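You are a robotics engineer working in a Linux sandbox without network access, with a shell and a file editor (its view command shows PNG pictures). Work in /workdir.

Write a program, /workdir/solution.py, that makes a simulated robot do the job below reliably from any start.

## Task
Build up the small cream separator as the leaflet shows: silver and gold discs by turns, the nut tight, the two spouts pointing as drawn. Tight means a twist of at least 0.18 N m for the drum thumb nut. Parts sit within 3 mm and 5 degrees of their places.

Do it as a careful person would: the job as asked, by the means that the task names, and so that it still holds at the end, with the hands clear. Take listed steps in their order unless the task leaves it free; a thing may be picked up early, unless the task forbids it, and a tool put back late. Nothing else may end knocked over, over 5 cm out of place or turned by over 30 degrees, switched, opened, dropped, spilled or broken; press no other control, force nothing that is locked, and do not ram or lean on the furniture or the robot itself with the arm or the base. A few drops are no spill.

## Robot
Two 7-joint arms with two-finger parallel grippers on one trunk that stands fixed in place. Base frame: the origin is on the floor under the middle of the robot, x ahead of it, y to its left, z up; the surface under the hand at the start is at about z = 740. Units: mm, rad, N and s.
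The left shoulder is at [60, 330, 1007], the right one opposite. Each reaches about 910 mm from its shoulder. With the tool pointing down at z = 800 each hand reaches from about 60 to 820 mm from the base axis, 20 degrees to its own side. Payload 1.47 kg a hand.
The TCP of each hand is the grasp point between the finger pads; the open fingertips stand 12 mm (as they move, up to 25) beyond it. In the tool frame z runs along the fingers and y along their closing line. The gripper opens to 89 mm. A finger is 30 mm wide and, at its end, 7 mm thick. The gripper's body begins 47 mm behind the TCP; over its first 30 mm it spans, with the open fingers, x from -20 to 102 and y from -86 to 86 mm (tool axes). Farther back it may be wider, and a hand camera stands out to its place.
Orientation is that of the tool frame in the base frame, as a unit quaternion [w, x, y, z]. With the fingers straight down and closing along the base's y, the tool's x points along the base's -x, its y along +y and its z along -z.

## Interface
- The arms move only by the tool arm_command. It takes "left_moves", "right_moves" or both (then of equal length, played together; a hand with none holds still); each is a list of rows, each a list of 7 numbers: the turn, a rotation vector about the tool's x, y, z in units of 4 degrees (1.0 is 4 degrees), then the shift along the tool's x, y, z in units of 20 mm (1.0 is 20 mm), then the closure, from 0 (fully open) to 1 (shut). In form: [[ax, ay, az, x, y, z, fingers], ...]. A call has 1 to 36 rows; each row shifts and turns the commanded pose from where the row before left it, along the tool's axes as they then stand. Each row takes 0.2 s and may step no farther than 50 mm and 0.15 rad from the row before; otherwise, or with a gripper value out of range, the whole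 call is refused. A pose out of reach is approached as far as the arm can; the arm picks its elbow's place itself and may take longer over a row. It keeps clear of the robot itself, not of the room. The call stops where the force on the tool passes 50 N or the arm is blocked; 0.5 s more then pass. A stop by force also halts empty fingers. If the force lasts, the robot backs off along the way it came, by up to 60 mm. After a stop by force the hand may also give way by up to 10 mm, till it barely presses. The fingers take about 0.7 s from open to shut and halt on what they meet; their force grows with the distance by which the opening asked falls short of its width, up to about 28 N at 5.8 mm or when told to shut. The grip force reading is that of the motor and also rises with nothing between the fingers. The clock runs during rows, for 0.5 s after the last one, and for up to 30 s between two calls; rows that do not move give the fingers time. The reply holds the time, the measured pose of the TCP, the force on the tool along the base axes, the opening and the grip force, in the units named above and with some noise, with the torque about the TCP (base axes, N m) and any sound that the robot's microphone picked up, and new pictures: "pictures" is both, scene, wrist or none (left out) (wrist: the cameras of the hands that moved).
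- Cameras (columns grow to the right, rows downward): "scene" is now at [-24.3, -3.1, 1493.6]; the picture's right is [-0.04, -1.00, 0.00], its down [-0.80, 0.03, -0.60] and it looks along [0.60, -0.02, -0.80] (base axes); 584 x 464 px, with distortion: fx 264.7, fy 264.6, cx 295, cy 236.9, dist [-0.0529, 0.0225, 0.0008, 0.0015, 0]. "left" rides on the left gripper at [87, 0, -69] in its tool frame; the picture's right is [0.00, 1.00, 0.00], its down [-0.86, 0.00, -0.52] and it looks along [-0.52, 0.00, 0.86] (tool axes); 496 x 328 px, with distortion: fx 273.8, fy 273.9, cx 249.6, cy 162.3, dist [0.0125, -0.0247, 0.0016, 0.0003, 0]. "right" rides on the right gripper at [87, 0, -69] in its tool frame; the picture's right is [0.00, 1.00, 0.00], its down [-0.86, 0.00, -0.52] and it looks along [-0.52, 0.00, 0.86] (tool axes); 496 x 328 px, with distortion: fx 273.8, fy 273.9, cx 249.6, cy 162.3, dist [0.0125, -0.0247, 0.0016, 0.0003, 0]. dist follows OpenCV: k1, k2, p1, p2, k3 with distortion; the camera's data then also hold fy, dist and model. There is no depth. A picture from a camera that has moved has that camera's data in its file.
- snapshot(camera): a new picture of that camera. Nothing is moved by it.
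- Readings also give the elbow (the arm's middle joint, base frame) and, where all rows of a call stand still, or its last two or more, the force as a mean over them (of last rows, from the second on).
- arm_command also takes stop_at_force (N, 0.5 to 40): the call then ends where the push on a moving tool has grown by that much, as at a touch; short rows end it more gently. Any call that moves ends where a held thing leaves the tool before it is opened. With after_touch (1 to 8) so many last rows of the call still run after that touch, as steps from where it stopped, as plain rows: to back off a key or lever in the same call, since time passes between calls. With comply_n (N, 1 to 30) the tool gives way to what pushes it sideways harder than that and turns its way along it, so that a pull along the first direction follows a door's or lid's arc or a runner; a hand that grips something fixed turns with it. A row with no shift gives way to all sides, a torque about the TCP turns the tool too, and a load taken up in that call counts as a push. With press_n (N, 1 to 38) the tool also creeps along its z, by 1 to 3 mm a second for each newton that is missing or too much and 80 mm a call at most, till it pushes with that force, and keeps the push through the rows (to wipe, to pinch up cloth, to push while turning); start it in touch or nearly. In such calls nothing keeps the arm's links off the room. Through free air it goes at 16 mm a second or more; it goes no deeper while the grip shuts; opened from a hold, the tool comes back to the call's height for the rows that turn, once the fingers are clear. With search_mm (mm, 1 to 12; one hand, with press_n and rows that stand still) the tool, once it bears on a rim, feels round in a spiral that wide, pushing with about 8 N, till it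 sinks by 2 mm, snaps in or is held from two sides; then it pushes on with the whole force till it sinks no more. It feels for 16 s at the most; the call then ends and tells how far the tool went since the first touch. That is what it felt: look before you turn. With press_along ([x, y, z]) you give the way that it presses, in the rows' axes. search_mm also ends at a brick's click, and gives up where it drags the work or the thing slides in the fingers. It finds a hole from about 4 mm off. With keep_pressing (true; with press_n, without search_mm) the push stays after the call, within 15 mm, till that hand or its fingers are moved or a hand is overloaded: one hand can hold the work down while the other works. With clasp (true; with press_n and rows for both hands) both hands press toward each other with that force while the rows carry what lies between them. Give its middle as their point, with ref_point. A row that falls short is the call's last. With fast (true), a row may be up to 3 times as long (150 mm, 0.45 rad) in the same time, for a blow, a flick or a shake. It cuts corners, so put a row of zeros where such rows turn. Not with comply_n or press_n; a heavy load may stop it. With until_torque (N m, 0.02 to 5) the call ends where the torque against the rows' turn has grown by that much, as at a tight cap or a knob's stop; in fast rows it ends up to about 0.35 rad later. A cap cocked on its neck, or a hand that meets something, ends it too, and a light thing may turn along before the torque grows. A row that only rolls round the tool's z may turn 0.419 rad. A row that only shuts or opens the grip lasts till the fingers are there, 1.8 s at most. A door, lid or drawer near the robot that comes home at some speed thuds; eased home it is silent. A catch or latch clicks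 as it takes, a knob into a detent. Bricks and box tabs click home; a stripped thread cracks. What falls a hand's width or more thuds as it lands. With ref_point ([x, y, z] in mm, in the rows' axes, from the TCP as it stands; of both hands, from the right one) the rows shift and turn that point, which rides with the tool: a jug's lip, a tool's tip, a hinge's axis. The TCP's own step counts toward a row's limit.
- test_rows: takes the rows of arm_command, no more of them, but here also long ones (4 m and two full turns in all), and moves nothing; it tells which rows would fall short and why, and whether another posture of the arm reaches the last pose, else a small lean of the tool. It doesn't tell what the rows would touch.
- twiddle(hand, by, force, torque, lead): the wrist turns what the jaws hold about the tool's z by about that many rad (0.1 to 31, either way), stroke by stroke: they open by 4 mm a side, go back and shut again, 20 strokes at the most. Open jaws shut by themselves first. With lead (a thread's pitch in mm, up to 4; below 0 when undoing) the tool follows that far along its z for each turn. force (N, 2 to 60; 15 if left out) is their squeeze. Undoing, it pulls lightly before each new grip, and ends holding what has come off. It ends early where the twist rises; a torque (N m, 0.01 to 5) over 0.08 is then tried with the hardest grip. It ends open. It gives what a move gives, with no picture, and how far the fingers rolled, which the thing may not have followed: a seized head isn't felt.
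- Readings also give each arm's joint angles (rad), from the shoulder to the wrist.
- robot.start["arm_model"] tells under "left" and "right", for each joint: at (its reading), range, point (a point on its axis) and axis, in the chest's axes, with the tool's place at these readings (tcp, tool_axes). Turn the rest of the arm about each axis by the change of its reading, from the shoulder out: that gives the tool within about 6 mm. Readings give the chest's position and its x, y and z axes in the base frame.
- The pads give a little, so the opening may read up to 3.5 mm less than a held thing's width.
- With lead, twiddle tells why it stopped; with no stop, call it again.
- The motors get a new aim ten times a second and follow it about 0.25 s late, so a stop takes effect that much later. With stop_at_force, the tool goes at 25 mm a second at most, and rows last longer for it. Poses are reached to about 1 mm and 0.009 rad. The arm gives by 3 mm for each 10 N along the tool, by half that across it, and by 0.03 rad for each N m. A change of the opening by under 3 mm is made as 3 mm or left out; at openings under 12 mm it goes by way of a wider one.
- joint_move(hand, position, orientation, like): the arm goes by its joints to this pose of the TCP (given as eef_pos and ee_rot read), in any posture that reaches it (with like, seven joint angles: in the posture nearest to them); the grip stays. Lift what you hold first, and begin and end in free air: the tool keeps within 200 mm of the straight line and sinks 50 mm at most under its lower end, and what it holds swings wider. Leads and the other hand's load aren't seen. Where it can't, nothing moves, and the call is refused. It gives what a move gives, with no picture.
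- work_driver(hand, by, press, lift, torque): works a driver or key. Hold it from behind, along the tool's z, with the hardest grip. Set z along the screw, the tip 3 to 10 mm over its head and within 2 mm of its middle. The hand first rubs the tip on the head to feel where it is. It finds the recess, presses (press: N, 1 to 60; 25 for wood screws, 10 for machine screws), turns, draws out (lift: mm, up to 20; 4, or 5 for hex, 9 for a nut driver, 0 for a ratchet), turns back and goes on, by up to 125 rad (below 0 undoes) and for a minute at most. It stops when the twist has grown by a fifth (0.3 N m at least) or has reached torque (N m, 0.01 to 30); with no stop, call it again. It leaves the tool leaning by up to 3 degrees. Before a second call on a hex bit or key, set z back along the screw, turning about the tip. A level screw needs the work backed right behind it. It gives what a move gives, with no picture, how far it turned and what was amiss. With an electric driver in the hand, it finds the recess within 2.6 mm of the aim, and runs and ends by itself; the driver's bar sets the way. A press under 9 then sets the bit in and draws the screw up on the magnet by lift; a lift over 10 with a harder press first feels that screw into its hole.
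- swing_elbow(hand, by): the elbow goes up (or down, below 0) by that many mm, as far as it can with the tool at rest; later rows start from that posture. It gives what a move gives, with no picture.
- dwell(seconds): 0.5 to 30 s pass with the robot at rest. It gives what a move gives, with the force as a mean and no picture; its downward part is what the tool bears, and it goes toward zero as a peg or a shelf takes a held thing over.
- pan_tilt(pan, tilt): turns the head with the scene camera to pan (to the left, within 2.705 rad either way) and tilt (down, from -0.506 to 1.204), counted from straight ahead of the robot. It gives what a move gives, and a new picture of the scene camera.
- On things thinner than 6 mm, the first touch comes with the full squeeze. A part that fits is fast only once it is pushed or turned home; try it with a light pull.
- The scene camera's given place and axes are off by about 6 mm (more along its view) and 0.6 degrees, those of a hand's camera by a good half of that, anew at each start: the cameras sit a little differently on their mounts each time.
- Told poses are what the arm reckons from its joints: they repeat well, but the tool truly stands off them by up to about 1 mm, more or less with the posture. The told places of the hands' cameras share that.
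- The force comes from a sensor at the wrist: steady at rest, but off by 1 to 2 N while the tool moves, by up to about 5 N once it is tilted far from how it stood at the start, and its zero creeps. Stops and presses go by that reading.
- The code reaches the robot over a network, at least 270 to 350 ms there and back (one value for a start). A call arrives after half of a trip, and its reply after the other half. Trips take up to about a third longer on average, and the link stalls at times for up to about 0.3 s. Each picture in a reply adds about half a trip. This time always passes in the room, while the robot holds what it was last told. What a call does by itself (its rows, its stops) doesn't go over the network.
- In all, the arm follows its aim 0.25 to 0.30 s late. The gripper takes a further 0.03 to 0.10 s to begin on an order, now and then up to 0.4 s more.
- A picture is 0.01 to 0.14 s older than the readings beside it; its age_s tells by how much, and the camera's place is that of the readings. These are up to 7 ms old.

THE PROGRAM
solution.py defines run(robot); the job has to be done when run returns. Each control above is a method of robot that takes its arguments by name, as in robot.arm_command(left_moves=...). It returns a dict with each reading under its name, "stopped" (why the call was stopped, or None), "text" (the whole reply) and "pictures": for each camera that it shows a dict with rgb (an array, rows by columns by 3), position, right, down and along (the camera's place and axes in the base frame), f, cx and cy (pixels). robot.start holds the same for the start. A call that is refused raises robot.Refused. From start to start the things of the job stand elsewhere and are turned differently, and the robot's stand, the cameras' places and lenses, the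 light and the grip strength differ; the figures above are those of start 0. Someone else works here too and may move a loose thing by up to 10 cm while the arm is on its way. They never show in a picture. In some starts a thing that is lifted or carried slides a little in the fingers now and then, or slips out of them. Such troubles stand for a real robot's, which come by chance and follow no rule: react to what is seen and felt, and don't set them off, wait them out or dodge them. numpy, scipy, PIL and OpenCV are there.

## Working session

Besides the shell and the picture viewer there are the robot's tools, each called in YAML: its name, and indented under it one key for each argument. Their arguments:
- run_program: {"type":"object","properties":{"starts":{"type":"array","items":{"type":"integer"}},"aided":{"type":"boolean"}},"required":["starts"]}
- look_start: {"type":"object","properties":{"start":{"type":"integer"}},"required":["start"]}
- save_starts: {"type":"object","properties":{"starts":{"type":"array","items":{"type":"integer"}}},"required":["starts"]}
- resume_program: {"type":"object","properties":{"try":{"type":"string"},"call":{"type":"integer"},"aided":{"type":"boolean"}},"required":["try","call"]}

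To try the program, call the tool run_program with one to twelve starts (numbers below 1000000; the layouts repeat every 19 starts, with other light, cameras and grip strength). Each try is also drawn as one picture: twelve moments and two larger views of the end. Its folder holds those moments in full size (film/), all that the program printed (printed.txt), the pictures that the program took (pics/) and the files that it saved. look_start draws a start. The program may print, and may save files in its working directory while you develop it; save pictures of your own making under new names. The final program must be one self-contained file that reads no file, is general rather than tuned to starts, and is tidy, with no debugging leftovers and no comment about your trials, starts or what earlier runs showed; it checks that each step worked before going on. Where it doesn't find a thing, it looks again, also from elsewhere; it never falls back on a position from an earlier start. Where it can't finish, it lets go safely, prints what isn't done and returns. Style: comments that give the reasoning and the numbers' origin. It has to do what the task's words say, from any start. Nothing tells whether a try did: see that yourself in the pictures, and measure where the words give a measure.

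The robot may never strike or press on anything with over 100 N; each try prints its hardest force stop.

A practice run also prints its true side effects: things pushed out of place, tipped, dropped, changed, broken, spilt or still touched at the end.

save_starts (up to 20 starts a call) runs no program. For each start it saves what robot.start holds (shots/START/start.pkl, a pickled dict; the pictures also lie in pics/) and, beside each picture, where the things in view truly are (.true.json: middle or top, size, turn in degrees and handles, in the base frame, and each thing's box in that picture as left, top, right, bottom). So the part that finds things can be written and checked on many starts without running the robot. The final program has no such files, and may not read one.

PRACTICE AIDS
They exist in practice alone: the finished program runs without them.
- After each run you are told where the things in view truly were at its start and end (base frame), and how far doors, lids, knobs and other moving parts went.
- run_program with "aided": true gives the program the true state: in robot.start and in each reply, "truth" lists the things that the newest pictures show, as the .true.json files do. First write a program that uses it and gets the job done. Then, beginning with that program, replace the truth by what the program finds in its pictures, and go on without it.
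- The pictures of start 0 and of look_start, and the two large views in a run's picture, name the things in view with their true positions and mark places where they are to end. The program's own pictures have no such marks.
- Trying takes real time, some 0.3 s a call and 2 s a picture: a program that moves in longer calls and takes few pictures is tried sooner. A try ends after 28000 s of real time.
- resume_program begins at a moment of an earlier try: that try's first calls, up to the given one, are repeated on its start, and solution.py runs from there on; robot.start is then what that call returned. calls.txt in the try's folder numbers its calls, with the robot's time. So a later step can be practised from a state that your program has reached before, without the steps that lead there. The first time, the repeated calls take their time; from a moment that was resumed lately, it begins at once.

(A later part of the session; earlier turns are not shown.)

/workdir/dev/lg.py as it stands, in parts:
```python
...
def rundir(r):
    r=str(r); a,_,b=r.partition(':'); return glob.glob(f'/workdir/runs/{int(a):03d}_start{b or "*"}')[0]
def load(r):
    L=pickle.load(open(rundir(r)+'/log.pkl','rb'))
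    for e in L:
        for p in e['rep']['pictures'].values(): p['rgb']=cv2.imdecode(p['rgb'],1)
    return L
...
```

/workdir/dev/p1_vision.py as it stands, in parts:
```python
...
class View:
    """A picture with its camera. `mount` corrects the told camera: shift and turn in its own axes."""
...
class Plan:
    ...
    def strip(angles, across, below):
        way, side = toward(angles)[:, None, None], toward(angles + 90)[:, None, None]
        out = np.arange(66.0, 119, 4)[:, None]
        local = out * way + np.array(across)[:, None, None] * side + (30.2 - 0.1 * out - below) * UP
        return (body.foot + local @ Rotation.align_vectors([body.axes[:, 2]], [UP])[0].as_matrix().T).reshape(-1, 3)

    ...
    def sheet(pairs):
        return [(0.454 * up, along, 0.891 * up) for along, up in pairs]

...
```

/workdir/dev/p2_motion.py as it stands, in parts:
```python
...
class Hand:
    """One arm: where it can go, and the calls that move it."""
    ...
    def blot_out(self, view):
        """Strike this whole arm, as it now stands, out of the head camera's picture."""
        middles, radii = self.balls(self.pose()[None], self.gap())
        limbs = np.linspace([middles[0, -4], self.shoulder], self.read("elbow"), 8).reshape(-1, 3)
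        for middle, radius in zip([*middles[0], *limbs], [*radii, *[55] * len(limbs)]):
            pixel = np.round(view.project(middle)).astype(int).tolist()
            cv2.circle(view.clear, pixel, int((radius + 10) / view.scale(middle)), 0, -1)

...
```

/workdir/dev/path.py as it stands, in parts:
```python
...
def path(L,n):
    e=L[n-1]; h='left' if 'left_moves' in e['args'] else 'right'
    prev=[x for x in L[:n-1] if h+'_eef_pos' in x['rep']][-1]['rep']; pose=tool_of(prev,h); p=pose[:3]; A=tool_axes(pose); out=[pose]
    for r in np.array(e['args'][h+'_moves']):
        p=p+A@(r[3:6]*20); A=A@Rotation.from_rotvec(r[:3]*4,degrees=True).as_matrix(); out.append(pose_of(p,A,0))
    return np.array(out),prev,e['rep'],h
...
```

```bash
cd /workdir/dev; sed -n 1,290p p5_job.py
```

```text
# 0.18 N m is asked; the rest allows for the wrist sensor's error.
TIGHT = 0.26
# The drum's square socket can turn this far (degrees) each way on the spindle.
SOCKET_PLAY = 8.0
# How far above its seat a part may come to rest, and how far below it the hand aims. The arm's height is good to 2 mm.
# On the stand a disc slides on by itself, the nut waits on the thread's start, and the float's well is 8 mm deep.
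LANDINGS = {None: (3.5, 4), "silver": (12, 0), "gold": (12, 0), "nut": (13, 4), "float": (6, 4)}
# These parts stand loose on a ring; the others are held by the drum's stem.
ON_RINGS = ("milk", "cream", "chamber", "float", "tank")
# Each ring has 1.7 mm of play on the next, so the uppermost may stand up to 5 mm aside. These shifts cover that.
RING_TRIES = [*2.7 * toward(np.array([0.0, 180, 60, 240, 120, 300])), *5 * toward(np.arange(20.0, 360, 40))]
# The heights over its seat at which a part is looked for on the stand.
HEIGHTS = np.arange(-12.0, 13)[:, None] * UP


def lies_over(body):
    """Whether a part is tipped too far for its usual grip. A disc is that already when its rim is off the floor."""
    return body.tip_angle() > (5 if grip_for(body) is FLAT_GRIP else 20)


def easiest(plans):
    return min((transfer for plan in plans for transfer in plan), key=lambda transfer: transfer.cost, default=None)


class Job(Lookout):
    """Builds the separator, one checked step after the other."""

    def __init__(self, robot):
        super().__init__(robot)
        self.bearer = None
        self.nut_tight = self.slid_up = False

    def target(self, hand, kind, seat):
        stand = self.room.stack[0]
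        yaw = stand.yaw + TROUGHS.get(kind, 0) if kind in PERIODS else None
        return Body(kind, self.centres.get(hand, stand.foot) + seat * UP, yaw=yaw)

    def plan_to_stand(self, body, seat, least):
        """A disc is let go on the stem, just before the fingertips (7 mm below it) meet what is under it."""
        target = self.target(None, body.kind, max(seat + 6, 120) if GRIPS[body.kind] is DISC_GRIP else seat)
        top = max(part.at(part.shape.height)[2] for part in self.room.stack)
        return easiest(plan_transfer(self.room, hand, body, target, max(top + 22 - target.foot[2], 30),
                                     body.kind == "nut", least) for hand in self.hands)

    def plan_to_table(self, body, seat, least):
        """A transfer to a free place from which the part can then be taken to the stand. A disc needs an empty peg."""
        index, room = self.room.loose.index(body), 30 + (125 if body.kind in TROUGHS else body.shape.radius)
        places = self.room.free_pegs() if body.kind in ON_PEGS else self.room.free_places(body, self.ground, room)
        for place in places[:30]:
            transfer = easiest(plan_transfer(self.room, hand, body, Body(body.kind, place), 45, False, least)
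                               for hand in self.hands)
            if transfer:
                yaw = None if body.yaw is None else body.yaw + transfer.place[3] - transfer.pick[3]
                self.room.loose[index] = Body(body.kind, place, yaw=yaw)
                onward = self.plan_to_stand(self.room.loose[index], seat, 5.0)
                self.room.loose[index] = body
                if onward:
                    return transfer
        return None

    def plan_upright(self, body, least):
        """A way to stand a fallen part up, at one of the nearest free places that lie well apart."""
        places = []
        for place in self.room.free_places(body, self.ground, body.shape.radius + 40):
            if len(places) < 16 and all(np.linalg.norm(place - other) > 70 for other in places):
                places.append(place)
        if not places or body.kind not in PINCHES:
            return None
        return easiest(plan_righting(self.room, hand, body, places, least) for hand in self.hands)

    def plan(self, kind, seat):
        """The next transfer for this step. The hand's balls are a few mm oversize, which a last try makes use of."""
        bodies = [body for body in self.room.loose if body.kind == kind]
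        if not bodies:
            raise Trouble(f"the {NAMES[kind]} was not found")
        # A part that has fallen is seen to first, while it is fresh in mind where it lies.
        fallen = [body for body in bodies if lies_over(body) or self.room.axis_of(body)[2] < 0]
        if kind == "base" and not fallen and bodies[0].yaw is None:
            self.read_socket(bodies[0])
        for least in (1.0, -6.0):
            if fallen and (transfer := self.plan_upright(fallen[0], least)):
                return transfer
            for planner in (self.plan_to_stand, self.plan_to_table):
                transfers = (planner(body, seat, least) for body in bodies if body not in fallen)
                if transfer := easiest([filter(None, transfers)]):
                    return transfer
        # It may be no such part at all, so the next search passes it over.
        self.lose(bodies[0])
        self.fallen.add(kind)
        self.doubted = [bodies[0].middle()]
        raise Trouble(f"no hand can take the {NAMES[kind]}")

    def aim_at(self, transfer):
        """Look at the part from just above its grip. Returns the grip's pose by that look, and the way up from it."""
        hand, body = transfer.hand, transfer.body
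        dbg("=====", body.kind, hand.name, transfer.pick, transfer.place, transfer.cost)
        if hand.wound_up():
            dbg("unwind", np.degrees(hand.read("joint angles")), hand.read("elbow"))
            self.park(hand)
        TAG[0] = "look"
        hand.opening = transfer.grip.opening
        view = self.go(hand, raised(transfer.pick, transfer.grip.rise))
        planned, seen = body.foot.copy(), self.confirm(view, body)
        self.check_neighbours(view, body)
        self.glance()
        self.follow_trough(view, seen)
        if isinstance(transfer.grip, Pinch):
            body.foot += (seen.middle() - body.middle()) * [1, 1, 0]
            return transfer.pick + np.r_[body.foot - planned, 0, 0, 0], UP
        body.foot, body.axes, body.yaw = np.r_[seen.foot[:2], planned[2]], seen.axes, seen.yaw
        if abs(body.foot[2] - PEG_SHOULDER) < 1 and body.tip_angle() < 1:
            self.room.note_peg(body.foot)
        tip = Rotation.align_vectors([seen.axes[:, 2]], [UP])[0].as_matrix()
        point = body.foot + tip @ (transfer.pick[:3] - planned)
        return pose_of(point, tip @ tool_axes(transfer.pick), transfer.pick[3]), seen.axes[:, 2]

    def come_down(self, transfer, pose, way_up):
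        """Bring the open fingers round the part, ready to stop at a touch, and see that it is still there."""
        hand, body = transfer.hand, transfer.body
        TAG[0] = "down"
        hand.must_move(pose + np.r_[(transfer.grip.rise - 10) * way_up, 0, 0, 0], settle=0)
        if not hand.move(pose, step=4, stop_at_force=7, pictures="wrist") and hand.aim[2] > pose[2] + 3:
            self.lose(body)
            self.lose_round(body.foot)
            raise Trouble(f"the hand met something over the {NAMES[body.kind]}")
        if transfer.grip is FLAT_GRIP:
            # Feel for the table, and bear on it with about 4 N so that both fingertips lie on it.
            hand.move(raised(pose, -8), step=1, stop_at_force=4)
            hand.move(raised(hand.aim, -2), step=1, pictures="wrist")
            dbg("touch", hand.aim[2] - pose[2], hand.pose()[2] - pose[2], hand.read("wrist_force"))
        # In the hand's shade colours fade, so only the edges tell whether the part is still there.
        view, blockers = hand.view(), self.neighbours(body)
        merit = locate(view, body, grid(3, 1), STANDING, blockers).merit
        dbg("down", merit, visible_outline(view, body, blockers)[3])
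        if merit < 0.3 < visible_outline(view, body, blockers)[3]:
            self.lose(body)
            raise Trouble(f"the {NAMES[body.kind]} has gone from under the hand")

    def grasp(self, transfer):
        """Take the part, and learn where it sits in the hand. False if that has to be tried anew."""
        hand, body, grip = transfer.hand, transfer.body, transfer.grip
        pose, way_up = self.aim_at(transfer)
        self.come_down(transfer, pose, way_up)
        # The full squeeze comes at 6 mm under the width; asking for less would only shoot a slipping part away.
        TAG[0] = "shut"
        hand.set_opening(grip.width - 8, pictures="wrist")
        dbg("gap", hand.gap(), hand.read("finger_force"), hand.read("wrist_force"))
        view = hand.view()
        if grip is FLAT_GRIP and not self.comes_up(hand, pose):
            return False
        if abs(hand.gap() - grip.width) > (2.5 if grip.aside else 4.5):
            self.lose(body)
            raise Trouble(f"the {NAMES[body.kind]} is not between the fingers")
        # The pads have centred the part and its height is still known, so this picture also tells its swell.
        # A wide part's size tells its height better than the arm does.
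        shifts = grid(5, 1)[abs(grid(5, 1) @ tool_axes(pose)[:, 1]) < 1.2]
        spread = (1, 1, 1.5 if body.shape.wide else 0.02, FIXED, FIXED, 0.3)
        seen = locate(view, body, shifts, spread, self.neighbours(body))
        dbg("shut", seen.foot - body.foot, seen.merit, seen.swell)
        if body.kind in TROUGHS:
            # The wall has flats; settling on one, the pads swing the spout about themselves by up to 4 degrees.
            seen.yaw += wrap(bearing(seen.foot - view.tool[:3]) - bearing(body.foot - view.tool[:3]))
        hand.hold(seen if seen.merit > 0.45 and isinstance(grip, Grip) else body, view.tool)
        hand.load.merit = max(seen.merit, 0.5)
        hand.transfer, transfer.pick = transfer, pose
        self.room.loose.remove(body)
        return True

    def comes_up(self, hand, pose):
        """Whether a flat disc follows the fingers by 10 mm; if not, they let go.

        Its rim is 1.5 mm high and has twelve flats, which can't be seen. It holds
        only across them (54.1 mm), not across the corners (56 mm). Fingers that
        slide up the cone mostly turn it onto its flats; if not, they were at a corner.
        """
        gap = hand.gap()
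        if 53 < gap < 54.6 and hand.move(raised(pose, 10), step=1.5) and hand.gap() > 53:
            return True
        self.slid_up = gap < 54.6 and not self.slid_up
        self.room.rim_turn += 0 if self.slid_up else 6 if 54.6 < gap < 55.35 else 15
        dbg("stays down", self.room.rim_turn)
        self.release(hand)
        return False

    @staticmethod
    def follow_trough(view, body):
        """Update a spout's direction if the picture shows its trough plainly."""
        yaw = trough_direction(view, body) if body.kind in TROUGHS else None
        if yaw is not None: dbg("  trough", wrap(yaw - body.yaw))
        if yaw is not None and abs(wrap(yaw - body.yaw)) < 20:
            body.yaw = yaw

    def check_load(self, hand):
        """Find the held part anew in the hand's picture, judging by how well it matched when it was taken.

        A wide part shows its place to 0.5 mm. For the others, a change under 1.4 mm
        and 2 degrees, or one that matches hardly better, is taken for noise.
        """
        name, wide, view = NAMES[hand.load.kind], hand.load.shape.wide, hand.view()
        if not hand.holding():
            raise Trouble(f"the {name} slipped out of the fingers")
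        expected, axes = hand.carried(view.tool), tool_axes(view.tool)
        pivot = (view.tool[:3] + (finger_reach(hand.gap()) - 6) * axes[:, 2] - expected.foot) @ expected.axes[:, 2]
        seen, usual, expected.merit = None, hand.load.merit, match(view, expected)
        # A slide along the line of sight hardly shows, so a far fit has to be clearly better than the near one.
        for reach, swing in ((1.5, 0), (10, 0), (10, 6), (10, -6), (10, 12), (10, -12), (10, 20), (10, -20)):
            guess = expected.shifted(np.r_[0, 0, 0, np.radians(swing) * axes[:, 1] @ expected.axes[:, :2]], pivot)
            shifts = grid(reach, min(reach / 3, 1)) @ axes[:, [0, 2, 1]].T
            found = locate(view, guess, shifts, (2, 2, 2, 0.03, 0.03, 0.3) if wide else (1, 1, 1, 0.04, 0.04, FIXED),
                           pivot=pivot)
            seen = found if seen is None or found.merit > seen.merit + 0.08 else seen
            if seen.merit > 0.8 * usual:
                break
        slide, tipped = np.linalg.norm(seen.foot - expected.foot), np.linalg.norm(seen.axes[:, 2] - expected.axes[:, 2])
        dbg("held", (seen.foot - expected.foot) @ axes, "tip", np.degrees(tipped), seen.merit, expected.merit, usual, hand.gap())
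        if seen.merit < 0.45 * usual:
            raise Trouble(f"the {name} has shifted in the fingers")
        plain = wide or seen.merit > expected.merit + 0.15 and (slide > 1.4 or np.degrees(tipped) > 2)
        body = seen if plain and seen.merit > 0.6 * usual else expected
        self.follow_trough(view, body)
        hand.hold(body, view.tool)
        hand.load.merit = max(usual, seen.merit) if wide else usual

    @staticmethod
    def placing(hand, target, heading):
        """The tool pose, near this heading, that stands the held part upright at the target."""
        if target.yaw is not None:
            heading += wrap(target.yaw - hand.load.yaw - heading, PERIODS[target.kind])
        pose = np.r_[0, 0, 0, heading, hand.aim[4:]]
        upright = Rotation.align_vectors([UP], [hand.carried(pose).axes[:, 2]])[0].as_matrix()
        pose = pose_of(pose[:3], upright @ tool_axes(pose), heading)
        pose[:3] = target.foot - hand.carried(pose).foot
        return pose

    @staticmethod
    def lower(hand, pose, beyond):
        """Go straight down to `beyond` mm under a pose, or until the part rests. Returns how far short of it that was.

        A stop comes 0.25 s late, which at 7.5 mm a second adds about 6 N.
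        """
        if hand.aim[2] > pose[2] + 16 and not hand.move(np.r_[hand.aim[:2], pose[2] + 15, hand.aim[3:]],
                                                        step=2.5, stop_at_force=4, settle=0):
            return hand.aim[2] - pose[2]
        hand.move(np.r_[hand.aim[:2], pose[2] - beyond, hand.aim[3:]], step=1.5, stop_at_force=4)
        return hand.pose()[2] - pose[2]

    def set_down(self, hand, target, heading, lift):
        """Bring the held part over the target and lower it; if it lands on a rim, look again and find the way in."""
        allowed, beyond = LANDINGS.get(target.kind if self.room.off_axis(target.foot) < 20 else None, LANDINGS[None])
        # Feeling round under pressure would drag the loose rings aside, so over them other places are tried from above.
        on_rings = target.kind in ON_RINGS
        asides = [0 * UP] * 2 + (RING_TRIES if on_rings else [0 * UP])
        TAG[0] = "hover"
        self.go(hand, raised(self.placing(hand, target, heading), lift))
        self.check_load(hand)
        for attempt, aside in enumerate(asides):
            TAG[0] = "place"
            hand.must_move(raised(self.placing(hand, target, heading), lift - 14), step=7, pictures="wrist")
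            self.check_load(hand)
            pose = self.placing(hand, target, heading)
            hand.must_move(pose + np.r_[aside + (lift - 16) * UP, 0, 0, 0])
            short = self.lower(hand, pose, beyond)
            dbg("placed", short, hand.read("wrist_force"), hand.gap(), aside)
            if short > allowed and target.foot[2] < BOARD:
                self.lose_round(target.foot)
                raise Trouble(f"something is in the way of setting the {NAMES[target.kind]} down")
            if short <= allowed and aside.any():
                # The rings below stood aside; drawing this part past the middle by their play brings them back.
                middle = raised(pose, short + 1)
                hand.move(middle - np.r_[1.7 * unit(aside), 0, 0, 0], middle, step=1, stop_at_force=12)
                short = self.lower(hand, pose, beyond)
            elif short > allowed and attempt > 0 and not on_rings and hand.holding():
                down = -tool_axes(hand.aim)[2]
                hand.command(np.array([hand.aim] * 3), press_n=8, search_mm=4, press_along=down.tolist())
                short = self.lower(hand, pose, beyond)
                dbg("felt", short, hand.read("wrist_force"), hand.gap())
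            if not hand.holding():
                raise Trouble(f"the {NAMES[target.kind]} slipped out of the fingers")
            if short <= allowed:
                return
            hand.must_move(np.r_[hand.aim[:2], pose[2] + max(lift - 14, short + 6), hand.aim[3:]], step=6, settle=0)
        raise Trouble(f"the {NAMES[target.kind]} does not go down into its place")

    def lift(self, hand):
        TAG[0] = "lift"
        hand.must_move(raised(hand.aim, 30), step=10, pictures="wrist")
        self.check_load(hand)
```

```bash
cd /workdir/dev; sed -n 290,540p p5_job.py
```

```text
    @staticmethod
    def release(hand):
        """Open by 6 mm a side and rise until the fingertips are clear."""
        TAG[0] = "release"
        hand.load = None
        hand.set_opening(hand.gap() + 12)
        hand.move(raised(hand.aim, 40), step=10)

    def tighten(self, hand, target):
        """Run the nut down its 2 mm thread until the twist has twice risen to TIGHT with the nut on the hood."""
        TAG[0] = "nut"
        hand.load, grip, firm, idle = None, GRIPS["nut"], 0, 0
        for _ in range(10):
            reply = self.link.call("twiddle", hand=hand.name, by=10.0, force=15, torque=TIGHT, lead=2.0)
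            hand.aim, hand.opening = hand.pose(), grip.width + 12
            view = hand.view()
            nut = locate(view, target, np.arange(-3.0, 14)[:, None] * UP, (0.3, 0.3, 3, 0.02, 0.02, 0.1))
            dbg("twiddle", reply["stopped"], reply["fingers rolled"], hand.aim, "nut", nut.foot - target.foot, nut.merit)
            if nut.merit < 0.5 or colouring(view, nut) < 0.5:
                raise Trouble("the nut has left the stem")
            resisted = "torque" in (reply["stopped"] or "")
            if resisted and nut.foot[2] > target.foot[2] + 4.5:
                # A nut that binds this high has started askew: back it off by a turn.
                self.link.call("twiddle", hand=hand.name, by=-6.0, force=15, lead=-2.0)
                hand.aim, resisted = hand.pose(), False
            firm = firm + 1 if resisted else 0
            idle = idle + 1 if not resisted and nut.foot[2] < target.foot[2] + 2 else 0
            if idle == 3:
                # Nearly five turns on the hood with no twist: the thread takes the nut only one way up.
                self.room.nut_axis = -UP
                raise Trouble("the nut turns freely on the stem and has to be turned over")
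            # The tool wanders by a few mm, so it is centred anew, high enough to follow 10 rad (3.2 mm) of thread.
            hand.must_move(grip.poses(target.foot + 2 * UP, hand.aim[3:4], 0, 0)[0], step=3)
            if firm == 2:
                # Tightening has driven the drum to the end of its play; bring it back square with the spindle.
                hand.set_opening(grip.width - 8)
                hand.move(hand.aim + [0, 0, 0, SOCKET_PLAY, 0, 0])
                self.nut_tight = True
                return
        raise Trouble("the nut does not come tight")

    @staticmethod
    def fit_on_rings(view, target):
        """The best fit of a part near its place on the rings, and how far it is from there."""
        shifts = (grid(7, 1) + HEIGHTS[:, None]).reshape(-1, 3)
        seen = locate(view, target, shifts, (1, 1, 2, 0.02, 0.02, 0.3))
        # With one side of its 8 mm skirt left on the rim, it stands 4 mm high and is tipped by about 0.11 rad.
        for tip in 0.11 * toward(np.arange(0.0, 360, 45)) if seen.merit < 0.75 else ():
            cocked = locate(view, target.shifted(np.r_[4 * UP, tip[:2]]), grid(7, 1), (2, 2, 2, 0.04, 0.04, 0.3))
            seen = cocked if cocked.merit > seen.merit + 0.05 else seen
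        return seen, seen.foot - target.foot

    def fit_on_stem(self, view, target, rims):
        """The same for a part of the drum. Its size tells its distance poorly, so it is held to the top rim's axis."""
        stem = self.room.stack[1:2] if target.kind in ON_PEGS else []
        rim = Body(rims[-1].kind, np.r_[target.foot[:2], rims[-1].foot[2]])
        guess = target.shifted(np.r_[locate(view, rim, grid(5, 1), STANDING, [target]).foot - rim.foot, 0, 0])
        spread = (0.03, 0.03, 3, 0.02, 0.02, 0.3)
        seen = locate(view, guess, HEIGHTS, spread, rims + stem)
        if target.kind == "silver" and len(self.room.stack) == 2:
            # The bare drum base has a silver cone of its own, so that has to match worse than the disc does.
            bare = Body("base", np.r_[guess.foot[:2], stem[0].foot[2]])
            seen.merit *= locate(view, bare, HEIGHTS, spread, rims).merit < max(seen.merit, 0.7)
        return seen, seen.foot - guess.foot

    def sits_right(self, view, target):
        """Whether a picture shows the part in its place, and the best fit of it there if it shows at all."""
        rims = [body for body in self.room.stack if body.shape.wide]
        on_rings = target.kind in ON_RINGS
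        seen, miss = self.fit_on_rings(view, target) if on_rings else self.fit_on_stem(view, target, rims)
        colour = colouring(view, seen, rims)
        # Glare dims a disc's edges, but its colour differs from that of the one under it.
        shown = colour > 0.5 and seen.merit > (0.4 if target.kind in ON_PEGS and colour > 0.85 else 0.55)
        dbg("check", target.kind, miss, "tip", seen.tip_angle(), seen.merit, colour)
        # A picture tells a small part's height only to 3 mm or so; a disc that stands high also holds up the hood.
        high = 3 if target.shape.wide else 6 if target.kind in ON_PEGS else 4.5
        # The task allows 3 mm and 5 degrees; the angles keep a margin for the fit's error.
        right = shown and np.hypot(*miss[:2]) < 3 and miss[2] < high and seen.tip_angle() < 3.5
        if target.kind in TROUGHS:
            seen.yaw = trough_direction(view, seen)
            dbg("  trough", seen.yaw)
            shown = shown and seen.yaw is not None
            right = right and shown and abs(wrap(seen.yaw - target.yaw)) < 3
        return right and (target.kind != "nut" or self.nut_tight), seen if shown else None

    def inspect(self, hand, kind, seat):
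        """Whether the part sits in its place; it then joins the stack. Seen astray there, it is loose again."""
        TAG[0] = "check"
        target, astray = self.target(hand, kind, seat), []
        point = target.at(target.shape.height) + (45 * toward(target.yaw) if kind in TROUGHS else 0)
        # From straight above, a trough shows its direction and the float its place, whatever their height.
        lean = 31 if kind in (*TROUGHS, "float") else 0
        # The fingers hide a trough from some sides.
        for swing in (0, 80, -80, 120, -120, 40, -40) if kind in TROUGHS else (0, 80, -80):
            self.room.stack.append(target)
            try:
                view = self.look_at(hand, point, 190, lean, swing)
            finally:
                self.room.stack.pop()
            right, seen = self.sits_right(view, target) if view else (False, None)
            if right:
                self.room.stack.append(target)
                self.bearer = None
                return True
            astray += [seen] if seen else []
        if astray:
            # The pegs' wood can pass for a trough in one picture, so the direction that most of them give counts.
            yaws = np.array([body.yaw or 0.0 for body in astray])
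            votes = (abs(wrap(yaws[:, None] - yaws)) < 5).sum(1) + [body.merit for body in astray]
            self.room.loose.append(astray[votes.argmax()])
        else:
            self.hints.append(target.foot)
            self.fallen.add(kind)
            self.bearer = None
        return False

    def install(self, kind, seat):
        """One step of the leaflet. After a trouble it goes on from what it finds."""
        # A part that was let go over the stand may have come to rest in its place.
        if self.bearer and kind in self.missing() and self.inspect(self.bearer, kind, seat):
            return
        for _ in range(12):
            self.search()
            transfer = self.plan(kind, seat)
            try:
                if not self.grasp(transfer):
                    continue
                if isinstance(transfer.grip, Pinch):
                    self.stand_up(transfer)
                elif self.room.off_axis(transfer.target.foot) > 20:
                    self.put_on_table(transfer)
                else:
                    self.put_on_stand(transfer, seat)
                    return
            except Trouble:
                self.room.failed += [transfer.pick, transfer.place]
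                raise
        raise Trouble(f"the {NAMES[kind]} does not come to stand where a hand can take it")

    def put_on_stand(self, transfer, seat):
        hand, kind = transfer.hand, transfer.body.kind
        target = self.target(hand, kind, transfer.target.foot[2] - self.room.stack[0].foot[2])
        threaded = kind == "nut" and self.room.off_axis(transfer.body.foot) < 4
        if not threaded:
            self.lift(hand)
        self.bearer, self.room.latest = hand, Body(kind, target.foot + 15 * UP, yaw=target.yaw)
        if not threaded:
            self.set_down(hand, target, transfer.place[3], transfer.lift)
        if kind == "nut":
            self.tighten(hand, target)
        self.release(hand)
        if not self.inspect(hand, kind, seat):
            raise Trouble(f"the {NAMES[kind]} does not sit right")

    def put_on_table(self, transfer):
        hand, target = transfer.hand, transfer.target
        self.lift(hand)
        self.set_down(hand, target, transfer.place[3], transfer.lift)
        body = hand.carried(hand.pose())
        self.room.loose.append(Body(body.kind, np.r_[body.foot[:2], target.foot[2]], yaw=body.yaw))
        self.release(hand)

    def stand_up(self, transfer):
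        """Swing a pinched part over and lower it. Where it then comes to rest has to be seen."""
        hand, place, arc = transfer.hand, transfer.place, np.zeros((1, 6))
        body = hand.carried(place)
        if transfer.grip.rolls and ROLLED < body.tip_angle() < 100:
            # The middle swings round the edge that stands on the table, as far down as the hand may go.
            radius, height = transfer.grip.width / 2, body.at(transfer.grip.height)[2] - TABLE
            tips = np.linspace(np.radians(body.tip_angle()), np.arcsin(np.clip(height / radius, 0.6, 0.9)), 16)[:, None]
            arc = radius * (np.sin(tips) * UP - np.cos(tips) * toward(bearing(body.axes[:, 2])))
            arc = np.c_[arc, 0 * arc]
            place = np.r_[(place + arc[0] - arc[-1])[:2], place[2] + arc[0, 2] - height, place[3:]]
        TAG[0] = "swing"
        hand.must_move(raised(hand.aim, transfer.lift), step=10, pictures="wrist")
        self.go(hand, raised(place, transfer.lift))
        self.lower(hand, place, 3 * transfer.grip.rolls)
        dbg("swung", hand.pose() - place, hand.gap(), body.tip_angle())
        if len(arc) > 1:
            # 3 mm lower, the edge bears on the table with some 10 N and does not slide.
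            hand.move(*raised(hand.aim + arc - arc[0], -3), stop_at_force=28, pictures="wrist")
            dbg("rolled", hand.pose() - transfer.place, hand.gap(), hand.read("wrist_force"), np.degrees(tips[-1]))
        if body.kind == "nut":
            self.room.nut_axis = tool_axes(place) @ tool_axes(transfer.pick).T @ self.room.axis_of(transfer.body)
        self.hints = [transfer.target.foot]
        self.fallen.add(body.kind)
        self.release(hand)

    def let_go(self, hand):
        """Put a held part back where it came from, or failing that straight down, and open the fingers."""
        if hand.holding():
            pose = hand.transfer.pick
            if not isinstance(hand.transfer.grip, Pinch):
                pose = self.placing(hand, Body(hand.load.kind, hand.transfer.body.foot), pose[3])
            try:
                self.go(hand, raised(pose, 45))
            except Trouble:
                pose = raised(hand.aim, TABLE + 4 - hand.carried(hand.aim).lowest())
            self.lower(hand, pose, 2)
        self.hints.append(hand.aim[:3])
        self.fallen.add(hand.load.kind)
        if self.room.off_axis(hand.aim) > 150:
            self.bearer = None
        self.release(hand)

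    def recover(self):
        """Empty the hands, and take both home into an easy posture."""
        TAG[0] = "recover"
        for hand in self.hands if self.room.stack else []:
            try:
                if hand.load:
                    self.let_go(hand)
                elif not hand.at_home():
                    self.release(hand)
                self.park(hand)
                hand.unwind()
            except Trouble as trouble:
                print(f"While clearing the hands: {trouble}.")

    def persist(self, action, *arguments):
        """Try an action until it works; whether it did."""
        for _ in range(TRIES):
            try:
                action(*arguments)
                return True
            except (Trouble, ValueError, cv2.error) as trouble:
                # The last two come from a picture in which nothing can be fitted; that too calls for a new look.
                dbg("TROUBLE", trouble, "" if isinstance(trouble, Trouble) else traceback.format_exc())
                print(f"Trouble: {trouble}.")
                self.recover()
        return False


def run(robot):
    job = Job(robot)
    if job.persist(job.find_stand) and job.persist(job.survey):
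        for kind, seat in STEPS:
            if not job.persist(job.install, kind, seat):
                break
        job.persist(lambda: [job.park(hand) for hand in job.hands])
    left = job.wanted() if job.room.stack else [kind for kind, _ in STEPS]
    print("Not done: " + ", ".join(NAMES[kind] for kind in left) + "." if left else "The separator is built up.")
```

```bash
cd /workdir; ls runs | tail -8; grep -h glance runs/037_*/dbg.txt | sed 's/\[ */[/g' | python3 -c "
import sys,re
import numpy as np
rows=[]
for l in sys.stdin:
    k=l.split()[2]
    v=[float(x) for x in re.findall(r'-?\d+\.?\d*',l.split(k,1)[1])]
    rows.append((k,v))
for k in sorted(set(r[0] for r in rows)):
    a=np.array([v for kk,v in rows if kk==k])
    vis=a[:,4]>0.5
    print(k,len(a),vis.sum(),'merit sorted',np.sort(a[vis,3])[:8],'colour',np.sort(a[vis,5])[:5],'shift max',np.abs(a[vis,:2]).max(0) if vis.any() else None)
"; cat dev/rz2.py; cat dev/lg.py; cat dev/fl4.py
```

```text
036_start76
036_start77
036_start78
037_start42
037_start58
037_start71
037_start72
037_start73
base 5 5 merit sorted [0.5  0.6  0.64 0.78 0.79] colour [0.8  0.92 0.96 0.99 1.  ] shift max [ 7.68 12.06]
chamber 58 40 merit sorted [0.17 0.23 0.3  0.42 0.59 0.74 0.78 0.78] colour [0.   0.05 0.18 0.73 0.75] shift max [13.27 11.34]
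cream 53 27 merit sorted [0.74 0.75 0.75 0.75 0.78 0.79 0.79 0.79] colour [0.97 1.   1.   1.   1.  ] shift max [11.69 11.77]
hood 40 27 merit sorted [0.92 0.94 0.95 0.96 0.96 0.97 0.97 0.97] colour [0.92 0.93 0.94 0.95 0.96] shift max [7.43 7.78]
milk 49 40 merit sorted [0.65 0.65 0.67 0.67 0.68 0.68 0.69 0.69] colour [0.82 0.82 0.82 0.82 0.83] shift max [13.98  7.62]
tank 66 51 merit sorted [0.22 0.44 0.47 0.69 0.7  0.71 0.71 0.72] colour [0.88 0.88 0.88 0.88 0.89] shift max [13.88 10.96]
from rz import *
import re
def mounts_of(run):
    M={}
    for l in open(rundir(run)+'/dbg.txt'):
        m=re.match(r'\[\d+\] cal (\w+) \d+ \[(.*?)\] \[(.*?)\] \[(.*?)\]',l)
        if m: M[m[1]]=np.r_[np.array(m[2].split(),float),np.radians(np.array(m[3].split(),float))]
    return M
def steps_of(run):
    return [(int(m[1]),m[2]) for l in open(rundir(run)+'/dbg.txt') for m in [re.match(r'\[(\d+)\] ===== (\w+)',l)] if m]
def kind_at(steps,n): return [k for a,k in steps if a<n][-1]
INV={v:k for k,v in TNAMES.items()}; INV['gold']='cone disc'
def true_body(L,v,kind,near):
    T=[t for t in L[v.n-1]['rep']['truth'] if t['name']==INV[kind]]
    if not T: return None
    t=min(T,key=lambda t:np.linalg.norm(np.array(t['centre'])-near))
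    f=np.r_[t['centre'][:2],t['foot_top_z'][0]]
    if kind in TROUGHS: f=f-33*toward(t['yaw'])
    return Body(kind,f,yaw=t['yaw'])
RUNS=[f'10:{s}' for s in (1,2,3,7,9)]
if __name__=='__main__':
    D={}
    for run in RUNS:
        L=load(run); M=mounts_of(run); S=steps_of(run)
        for tag in('look','down'):
            for v in views(L,tag,M):
                k=kind_at(S,v.n); b=true_body(L,v,k,v.tool[:3]+tool_axes(v.tool)[:,2]*20-(65*UP if tag=='look' else 0))
                if b is None: continue
                D.setdefault(k,[]).append((v,fit(v,b,[1,1,.01,1e-4,1e-4])))
    ims=[]
    for k,p in D.items():
        print(k,len(p),np.unique([round(b.foot[2]) for _,b in p]),SHAPES[k].circles.tolist()); h=SHAPES[k].height; ims.append(rzmap(p[:90],SHAPES[k].radius+4,-3 if h<80 else h-45,h+6))
    sheet(ims,'/workdir/tmp/a.png',3,list(D))
    for run in RUNS[1:4]:
        L=load(run); seen={}
        for e in L:
            for t in e['rep'].get('truth',[]): 
                if t['foot_top_z'][0]>800 and t['name']!='cone disc': seen[t['name']]=(t['foot_top_z'],t['size'],t['yaw'],t['tilt'])
        print(run,seen)
import os; os.environ['OMP_NUM_THREADS']='1'; os.environ['OPENBLAS_NUM_THREADS']='1'
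import pickle,glob,json,numpy as np,cv2
from PIL import Image
np.set_printoptions(precision=2,suppress=True,linewidth=200)
def rundir(r):
    r=str(r); a,_,b=r.partition(':'); return glob.glob(f'/workdir/runs/{int(a):03d}_start{b or "*"}')[0]
def load(r):
    L=pickle.load(open(rundir(r)+'/log.pkl','rb'))
    for e in L:
        for p in e['rep']['pictures'].values(): p['rgb']=cv2.imdecode(p['rgb'],1)
    return L
def sheet(ims,out,cols,labels=None):
    H=max(i.shape[0] for i in ims);W=max(i.shape[1] for i in ims)
    ims=[np.ascontiguousarray(np.pad(i,((0,H-i.shape[0]),(0,W-i.shape[1]),(0,0)))) for i in ims]
    for i,l in zip(ims,labels or []): cv2.putText(i,str(l),(3,15),0,.5,(255,0,255),2)
    while len(ims)%cols: ims.append(ims[0]*0)
    Image.fromarray(np.vstack([np.hstack(ims[i:i+cols]) for i in range(0,len(ims),cols)])).save(out)
if __name__=='__main__':
    import sys
    # lg.py run sel scale cols [crop]
    L=load(sys.argv[1]); sel=sys.argv[2].split(','); sc=float(sys.argv[3]); cols=int(sys.argv[4])
    rng=[range(int(s.split('-')[0]),int(s.split('-')[1])+1) for s in sel if '-' in s]
    crop=[int(v) for v in sys.argv[5].split(',')] if len(sys.argv)>5 else None
    ims=[];lab=[]
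    for e in L:
        if e['tag'] in sel or str(e['n']) in sel or any(e['n'] in r for r in rng):
            for c,p in e['rep']['pictures'].items():
                im=p['rgb']
                if crop: im=im[crop[1]:crop[3],crop[0]:crop[2]]
                ims.append(cv2.resize(im,None,fx=sc,fy=sc,interpolation=cv2.INTER_CUBIC if sc>=1 else cv2.INTER_AREA)); lab.append(f"{e['n']} {e['tag']}")
    sheet(ims,'/workdir/tmp/a.png',cols,lab)
from fl3 import *
kind=sys.argv[1]
D=loadD(kind); rows=[]; C=[]
class H(Hand):
    def __init__(s): s.load=None; s.opening=0
    def view(s): return s.v
    def gap(s): return s.v.gap
for r in sorted({d[0] for d in D}):
    dd={d[1]:d for d in D if d[0]==r}
    if not all(t in dd for t in('look','shut','lift','hover','place','check')): continue
    v=dd['look'][2]; b=Body(kind,np.r_[dd['look'][3][:2],TABLE]); s=locate(v,b,grid(8,1),STANDING); b.foot[:2]=s.foot[:2]
    v=dd['shut'][2]; h=H(); h.hold(b,v.tool); l0=h.load.foot.copy()
    shifts = grid(5, 1)[abs(grid(5, 1) @ tool_axes(v.tool)[:, 1]) < 1.2]
    seen=locate(v,b,shifts,(1,1,1.5 if b.shape.wide else .02,FIXED,FIXED,.3)); h.hold(seen if seen.merit>.45 else b,v.tool); h.load.merit=max(seen.merit,.5)
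    o=[h.load.foot-l0]; job=Job.__new__(Job)
    for t in('lift','hover','place'):
        h.v=dd[t][2]; job.check_load(h); o.append(h.load.foot-l0)
    err=(h.carried(h.v.tool).foot-dd['place'][3])@tool_axes(h.v.tool)
    v=dd['check'][2]; tg=Body(kind,np.r_[STAND[int(r[0][3:])%19],TABLE+dict(STEPS)[kind]]); sn,miss=Job.fit_wide(v,tg)
    print(r[0],round(s.merit,2),round(seen.merit,2),np.round(o,1).tolist(),'err',err,'| chk',miss,dd['check'][3]-tg.foot,round(sn.merit,2),sn.tip_angle().round(1))
    rows.append(np.r_[err,o[0],o[-1],sn.foot-dd['check'][3]])
rows=np.array(rows); print(rows.mean(0),'\n',rows.std(0))
```

```bash
cd /workdir; grep glance runs/037_*/dbg.txt | sed 's/\[ */[/g' | python3 -c "
import sys,re
for l in sys.stdin:
    k=l.split()[2]
    v=[float(x) for x in re.findall(r'-?\d+\.?\d*',l.split(k,1)[1])]
    if v[4]>0.5 and v[3]<0.62: print(l.strip())
"; cat dev/jumps.py; cd dev; python3 jumps.py 37:73 37:72 37:71 37:42 37:58 2>&1 | tail -30
```

```text
runs/037_start42/dbg.txt:[147]   glance chamber [-13.27   4.29   0.03] 0.3 0.82 0.18
runs/037_start58/dbg.txt:[32]   glance base [7.68 12.06  0.01] 0.6 0.72 0.8
runs/037_start58/dbg.txt:[90]   glance tank [12.31  9.46  0.03] 0.44 0.65 0.9
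runs/037_start58/dbg.txt:[90]   glance chamber [2.9  10.13 -0.06] 0.59 1.0 0.75
runs/037_start58/dbg.txt:[104]   glance tank [13.88  8.31  0.05] 0.47 0.63 0.95
runs/037_start71/dbg.txt:[31]   glance base [-5.77  0.96  0.01] 0.5 0.9 0.92
runs/037_start71/dbg.txt:[87]   glance tank [5.74  7.58 -0.02] 0.22 0.66 1.0
runs/037_start71/dbg.txt:[87]   glance chamber [1.02 -9.72 -0.07] 0.42 1.0 0.73
runs/037_start71/dbg.txt:[101]   glance chamber [-1.5   2.17 -0.03] 0.17 0.77 0.0
runs/037_start71/dbg.txt:[115]   glance chamber [-0.09  2.24  0.03] 0.23 0.97 0.05
from lg import *
import re,sys
for d in sorted(sum([glob.glob(f'/workdir/runs/{r}_start*') for r in sys.argv[1:]],[])):
    if not os.path.exists(d+'/log.pkl'): continue
    L=pickle.load(open(d+'/log.pkl','rb')); txt=open(d+'/dbg.txt').read()
    S=[(int(m[1]),m[2]) for m in re.finditer(r'\[(\d+)\] ===== (\w+)',txt)]
    N={'drum base':'base','top disc':'top','drum hood':'hood','milk spout':'milk','cream spout':'cream','float chamber':'chamber','float':'float','milk tank':'tank','drum thumb nut':'nut'}
    last={}; out=[]
    for e in L:
        if not e['rep']['pictures']: continue
        cur=([None]+[k for a,k in S if a<e['n']])[-1]
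        for t in e['rep'].get('truth',[]) or []:
            k=N.get(t['name'])
            if not k: continue
            c=np.array(t['centre'])
            if k in last and np.linalg.norm(c-last[k][1])>3.5 and last[k][1][2]<800 and not(cur==k and e['tag']!='look') and abs(c[2]-last[k][1][2])<4 and not any(kk==k and last[k][0]<=a+4 and a+4<e['n'] for a,kk in S):
                out.append(f"{k} {last[k][0]}-{e['n']}({cur},{e['tag']}) {np.linalg.norm(c-last[k][1]):.0f}")
            last[k]=(e['n'],c)
    print(d[-11:],' | '.join(out))
```

```bash
cd /workdir/dev; python3 jumps.py 037; grep -n -B3 -A8 "^\[147\]" ../runs/037_start42/dbg.txt | head -40; grep -E "^\[(8[0-9]|9[0-9]|10[0-9]|11[0-9]|12[0-9]|13[0-9])\]" ../runs/037_start71/dbg.txt | cut -c1-170
```

```text
037_start42 
037_start58 
037_start71 
037_start72 
037_start73 
141-[145] check hood [-0.    0.    2.47] tip 0.71 0.9 1.0
142-[145] ===== nut right [767.31 -47.61 771.37  -8.24  16.     0.  ] [640.18 -39.91 771.36  26.56  16.     0.  ] -37.58
143-[146] look nut [ 0.77 -0.01  0.03] 1.0 1.0
144:[147]   glance tank [-1.91  0.74 -0.14] 0.82 1.0 0.92
145:[147]   glance milk [-4.75 -5.29 -0.03] 0.7 0.55 0.91
146:[147]   glance cream [0. 0. 0.] 0.0 0.0 0.0
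147:[147]   glance chamber [-13.27   4.29   0.03] 0.3 0.82 0.18
148-[149] down 0.79 1.37
149-[150] gap 26.9 27.4 [ 1.2  0.5 -0.9]
150-[150] shut [ 0.18  0.87 -0.  ] 0.75 0.04
151-[151] held [-0.91  0.08  0.6 ] tip 1.12 0.97 0.89 0.75 26.9
152-[152] held [-0.63  0.13  1.11] tip 1.16 0.98 0.55 0.75 26.9
153-[153] held [-1.12  0.21  0.9 ] tip 1.13 0.96 0.85 0.75 26.9
154-[156] placed 0.11 [ 0.7  0.2 -0.4] 26.9 [0. 0. 0.]
155-[158] ===== nut right [640.53 -40.08 768.2   26.53   0.     0.  ] [ 549.72 -150.06  931.01   20.17    0.      0.  ] -57.37
[82] placed -1.41 [ 0.2 -0.6  0.2] 54.0 [0. 0. 0.]
[85] check silver [ 0.   -0.01  2.51] tip 0.99 0.85 0.87
[85] ===== gold right [463.47 249.76 778.96  55.18   8.     0.  ] [ 650.41 -149.96  882.89   16.97    8.      0.  ] -41.95
[86] look gold [ 1.64 -0.47 -0.08] 0.97 0.99
[87]   glance tank [ 5.74  7.58 -0.02] 0.22 0.66 1.0
[87]   glance milk [0. 0. 0.] 0.0 0.0 0.0
[87]   glance cream [  4.65 -14.82   0.01] 0.47 0.31 0.0
[87]   glance chamber [ 1.02 -9.72 -0.07] 0.42 1.0 0.73
[87]   glance hood [0. 0. 0.] 0.0 0.0 0.0
[89] down 0.94 0.89
[90] gap 54.8 20.4 [-0.2 -0.5 -0.2]
[90] shut [ 1.21 -0.4  -0.  ] 0.87 -0.06
[91] held [-0.37 -0.09  0.22] tip 1.17 0.81 0.63 0.87 54.8
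[92] held [0.21 0.06 0.09] tip 1.44 0.81 0.62 0.87 54.8
[93] held [-0.   -0.43  0.01] tip 1.51 0.89 0.48 0.87 54.8
[96] placed -0.4 [-0.1 -0.1 -0.7] 54.8 [0. 0. 0.]
[99] check gold [ 0.   -0.    3.55] tip 0.53 0.75 0.84
[99] ===== silver right [561.95 169.69 778.95  44.89   8.     0.  ] [ 650.41 -149.96  887.59   16.97    8.      0.  ] -45.35
[100] look silver [0.01 1.04 0.  ] 0.99 0.69
[101]   glance tank [0. 0. 0.] 0.0 0.0 0.0
[101]   glance milk [-4.51 15.48 -0.01] 0.59 0.16 0.74
[101]   glance cream [0. 0. 0.] 0.0 0.0 0.0
[101]   glance chamber [-1.5   2.17 -0.03] 0.17 0.77 0.0
[101]   glance hood [ 3.27 -1.69  0.02] 0.95 0.52 1.0
[103] down 0.95 0.88
[104] gap 55.2 20.2 [-0.3 -0.1  0. ]
[104] shut [ 0.88 -0.54 -0.  ] 0.9 -0.07
[105] held [-0.52  0.42  0.41] tip 1.2 0.9 0.75 0.9 55.2
[106] held [0.01 0.19 0.13] tip 1.39 0.87 0.69 0.9 54.4
[107] held [-0.04  0.05  0.25] tip 1.26 0.96 0.68 0.9 54.4
[110] placed -0.21 [-0.2 -0.3 -0.9] 54.4 [0. 0. 0.]
[113] check silver [-0.    0.    1.97] tip 0.43 0.95 0.93
[113] ===== top right [548.52 256.05 808.68  50.2   24.     0.  ] [ 647.39 -150.88  916.13   16.97   24.      0.  ] -32.19
[114] look top [ 2.28 -0.27 -0.09] 0.97 0.96
[115]   glance tank [15.03  4.43  0.  ] 0.4 0.4 0.0
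[115]   glance milk [0. 0. 0.] 0.0 0.0 0.0
[115]   glance cream [0. 0. 0.] 0.0 0.04 0.0
[115]   glance chamber [-0.09  2.24  0.03] 0.23 0.97 0.05
[115]   glance hood [0. 0. 0.] 0.0 0.08 0.0
[117] down 0.96 0.85
[118] gap 21.6 20.4 [-1.3 -0.6 -0.5]
[118] shut [ 1.02 -0.12  0.  ] 0.87 -0.04
[119] held [-0.46  0.16  0.39] tip 0.23 0.75 0.71 0.87 21.6
[120] held [ 0.49  0.14 -0.07] tip 0.24 0.78 0.63 0.87 21.6
[121] held [ 0.29  0.11 -0.38] tip 0.42 0.82 0.8 0.87 21.6
[124] placed 1.58 [-0.8  0.3 -1.2] 21.6 [0. 0. 0.]
[127] check top [ 0.   -0.    0.17] tip 0.54 0.73 0.84
[127] ===== hood right [ 524.58 -189.21  775.59   66.88    0.      0.  ] [ 649.65 -150.19  878.66   16.97    0.      0.  ] -52.5
[128] look hood [ 1.75 -0.92  0.3 ] 1.0 0.81
[129]   glance tank [11.71 -5.54 -0.01] 0.74 1.0 0.9
[129]   glance milk [ 3.21 -4.45  0.01] 0.84 0.97 1.0
[129]   glance cream [0. 0. 0.] 0.0 0.0 0.0
[129]   glance chamber [-4.16  0.19  0.08] 0.81 0.48 1.0
[129]   glance hood [-0.93 -0.55  0.03] 1.0 0.24 1.0
[131] down 0.91 0.7
[132] gap 68.0 17.7 [ 0.1 -0.7  0.1]
[132] shut [ 0.75  0.4  -0.  ] 0.84 -0.1
[133] held [-0.39 -0.28 -0.16] tip 0.25 0.92 0.38 0.84 68.0
[134] held [ 0.   -0.15 -0.15] tip 0.25 0.92 0.93 0.84 68.0
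[135] held [ 0.06 -0.4   0.05] tip 0.27 0.92 0.5 0.84 68.0
[138] placed 0.75 [ 0.2 -0.7  0.3] 68.0 [0. 0. 0.]
```

```bash
cd /workdir/dev; cat > /tmp/gl.py <<'EOF'
import sys; sys.path.insert(0,'/workdir/dev')
from rz2 import *
ims=[];lab=[]
for run,n in (('37:71',87),('37:71',101),('37:71',115),('37:42',147),('37:58',90),('37:58',32)):
    L=load(run); e=L[n-1]; v=View(e['rep']['pictures']['scene'])
    class Lk: pass
    lk=Lk(); lk.robot=Lk(); st=pickle.load(open(rundir(run)+'/states.pkl','rb')); s=list(st.values())[0]
    lk.robot.start=s['start']; lk.last={**s['last'],**e['rep']}
    for nm in('left','right'): Hand(lk,nm).blot_out(v)
    im=v.rgb.copy(); im[v.clear==0]*=0.5
    ims.append(im.astype(np.uint8)); lab.append(f'{run} {n}')
    print(run,n,[(t['name'],t['centre']) for t in e['rep']['truth'] if t['name'] in('milk tank','float chamber')])
sheet(ims,'/workdir/tmp/a.png',3,lab)
EOF
python3 /tmp/gl.py
```

```text
37:71 87 [('float chamber', [580.0, -559.0, 762.0]), ('milk tank', [791.0, 104.0, 794.0])]
37:71 101 [('milk tank', [791.0, 104.0, 794.0])]
37:71 115 [('float chamber', [580.0, -559.0, 762.0]), ('milk tank', [791.0, 104.0, 794.0])]
37:42 147 [('float chamber', [427.0, -589.0, 762.0]), ('milk tank', [689.0, 247.0, 794.0])]
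37:58 90 [('float chamber', [372.0, -524.0, 762.0]), ('milk tank', [659.0, 218.0, 794.0])]
37:58 32 [('float chamber', [372.0, -524.0, 762.0]), ('milk tank', [659.0, 218.0, 794.0])]
```

View /workdir/tmp/a.png

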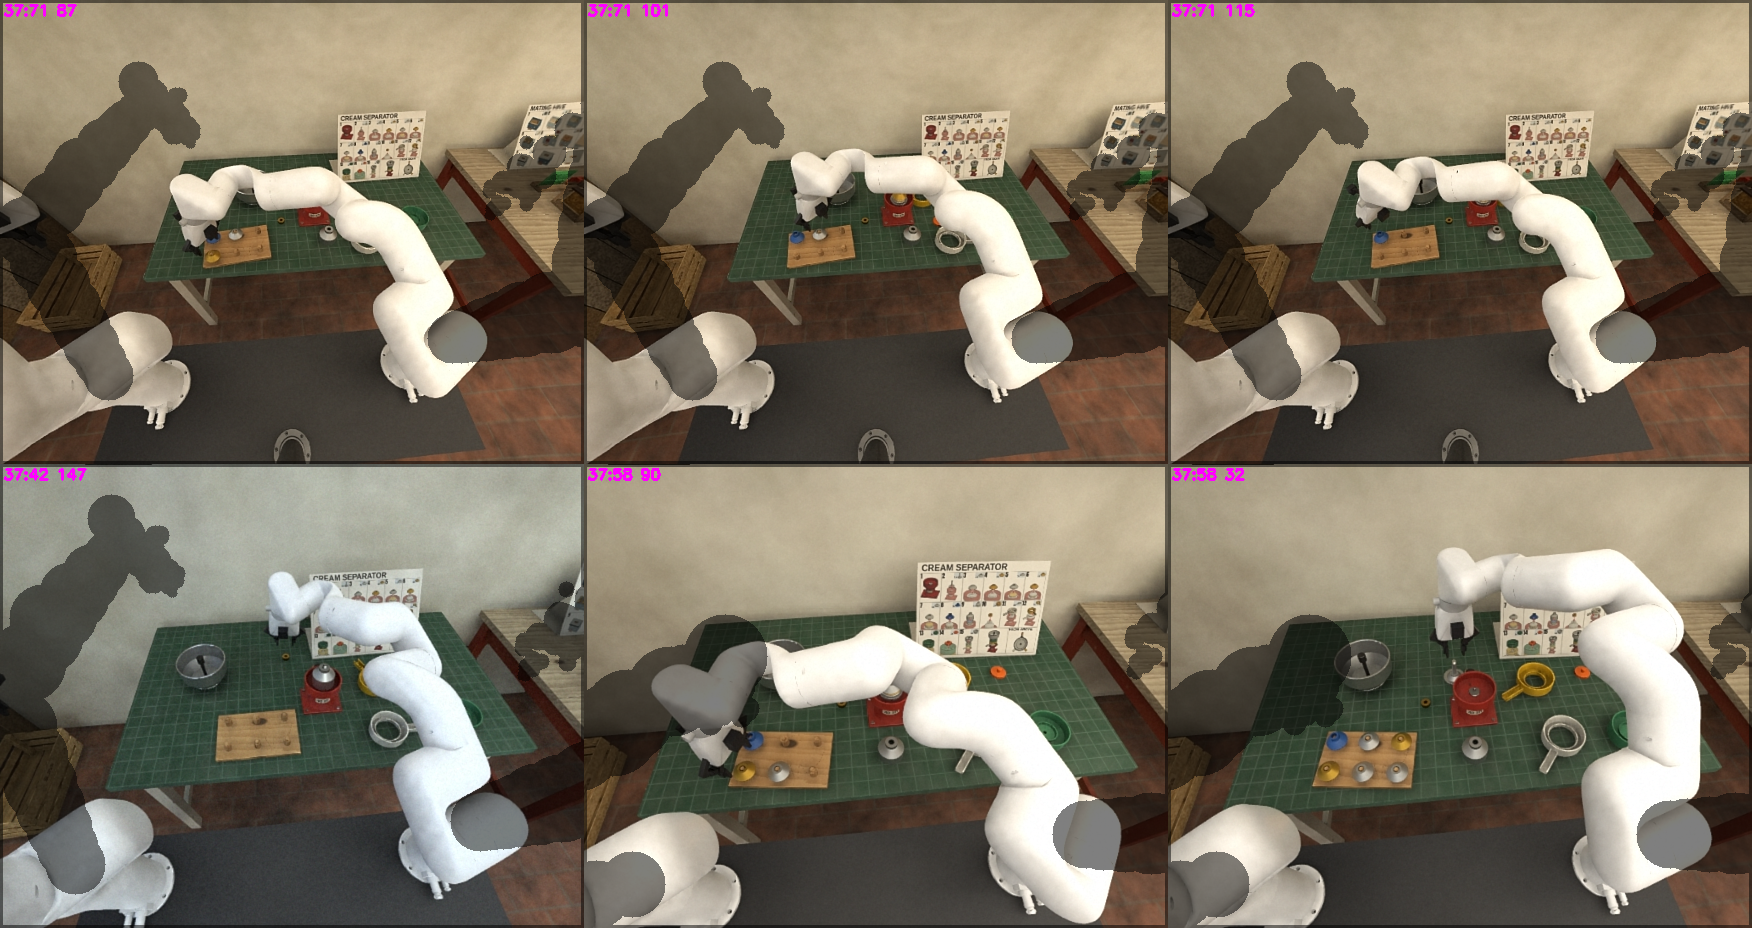

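```bash
cd /workdir/dev; cat > /tmp/gl.py <<'EOF'
import sys; sys.path.insert(0,'/workdir/dev')
from rz2 import *
ims=[];lab=[]
for run,n in (('37:71',87),('37:71',101),('37:71',115),('37:42',147),('37:58',90),('37:58',32)):
    L=load(run); e=L[n-1]; v=View(e['rep']['pictures']['scene'])
    class Lk: pass
    lk=Lk(); lk.robot=Lk(); st=pickle.load(open(rundir(run)+'/states.pkl','rb')); s=list(st.values())[0]
    lk.robot.start=s['start']; lk.last={}
    for x in L[:n]: lk.last.update(x['rep'])
    for nm in('left','right'): Hand(lk,nm).blot_out(v)
    im=v.rgb.copy(); im[v.clear==0]*=0.5
    ims.append(im.astype(np.uint8)); lab.append(f'{run} {n}')
sheet(ims,'/workdir/tmp/a.png',3,lab)
EOF
python3 /tmp/gl.py
```

```text
(no output)
```

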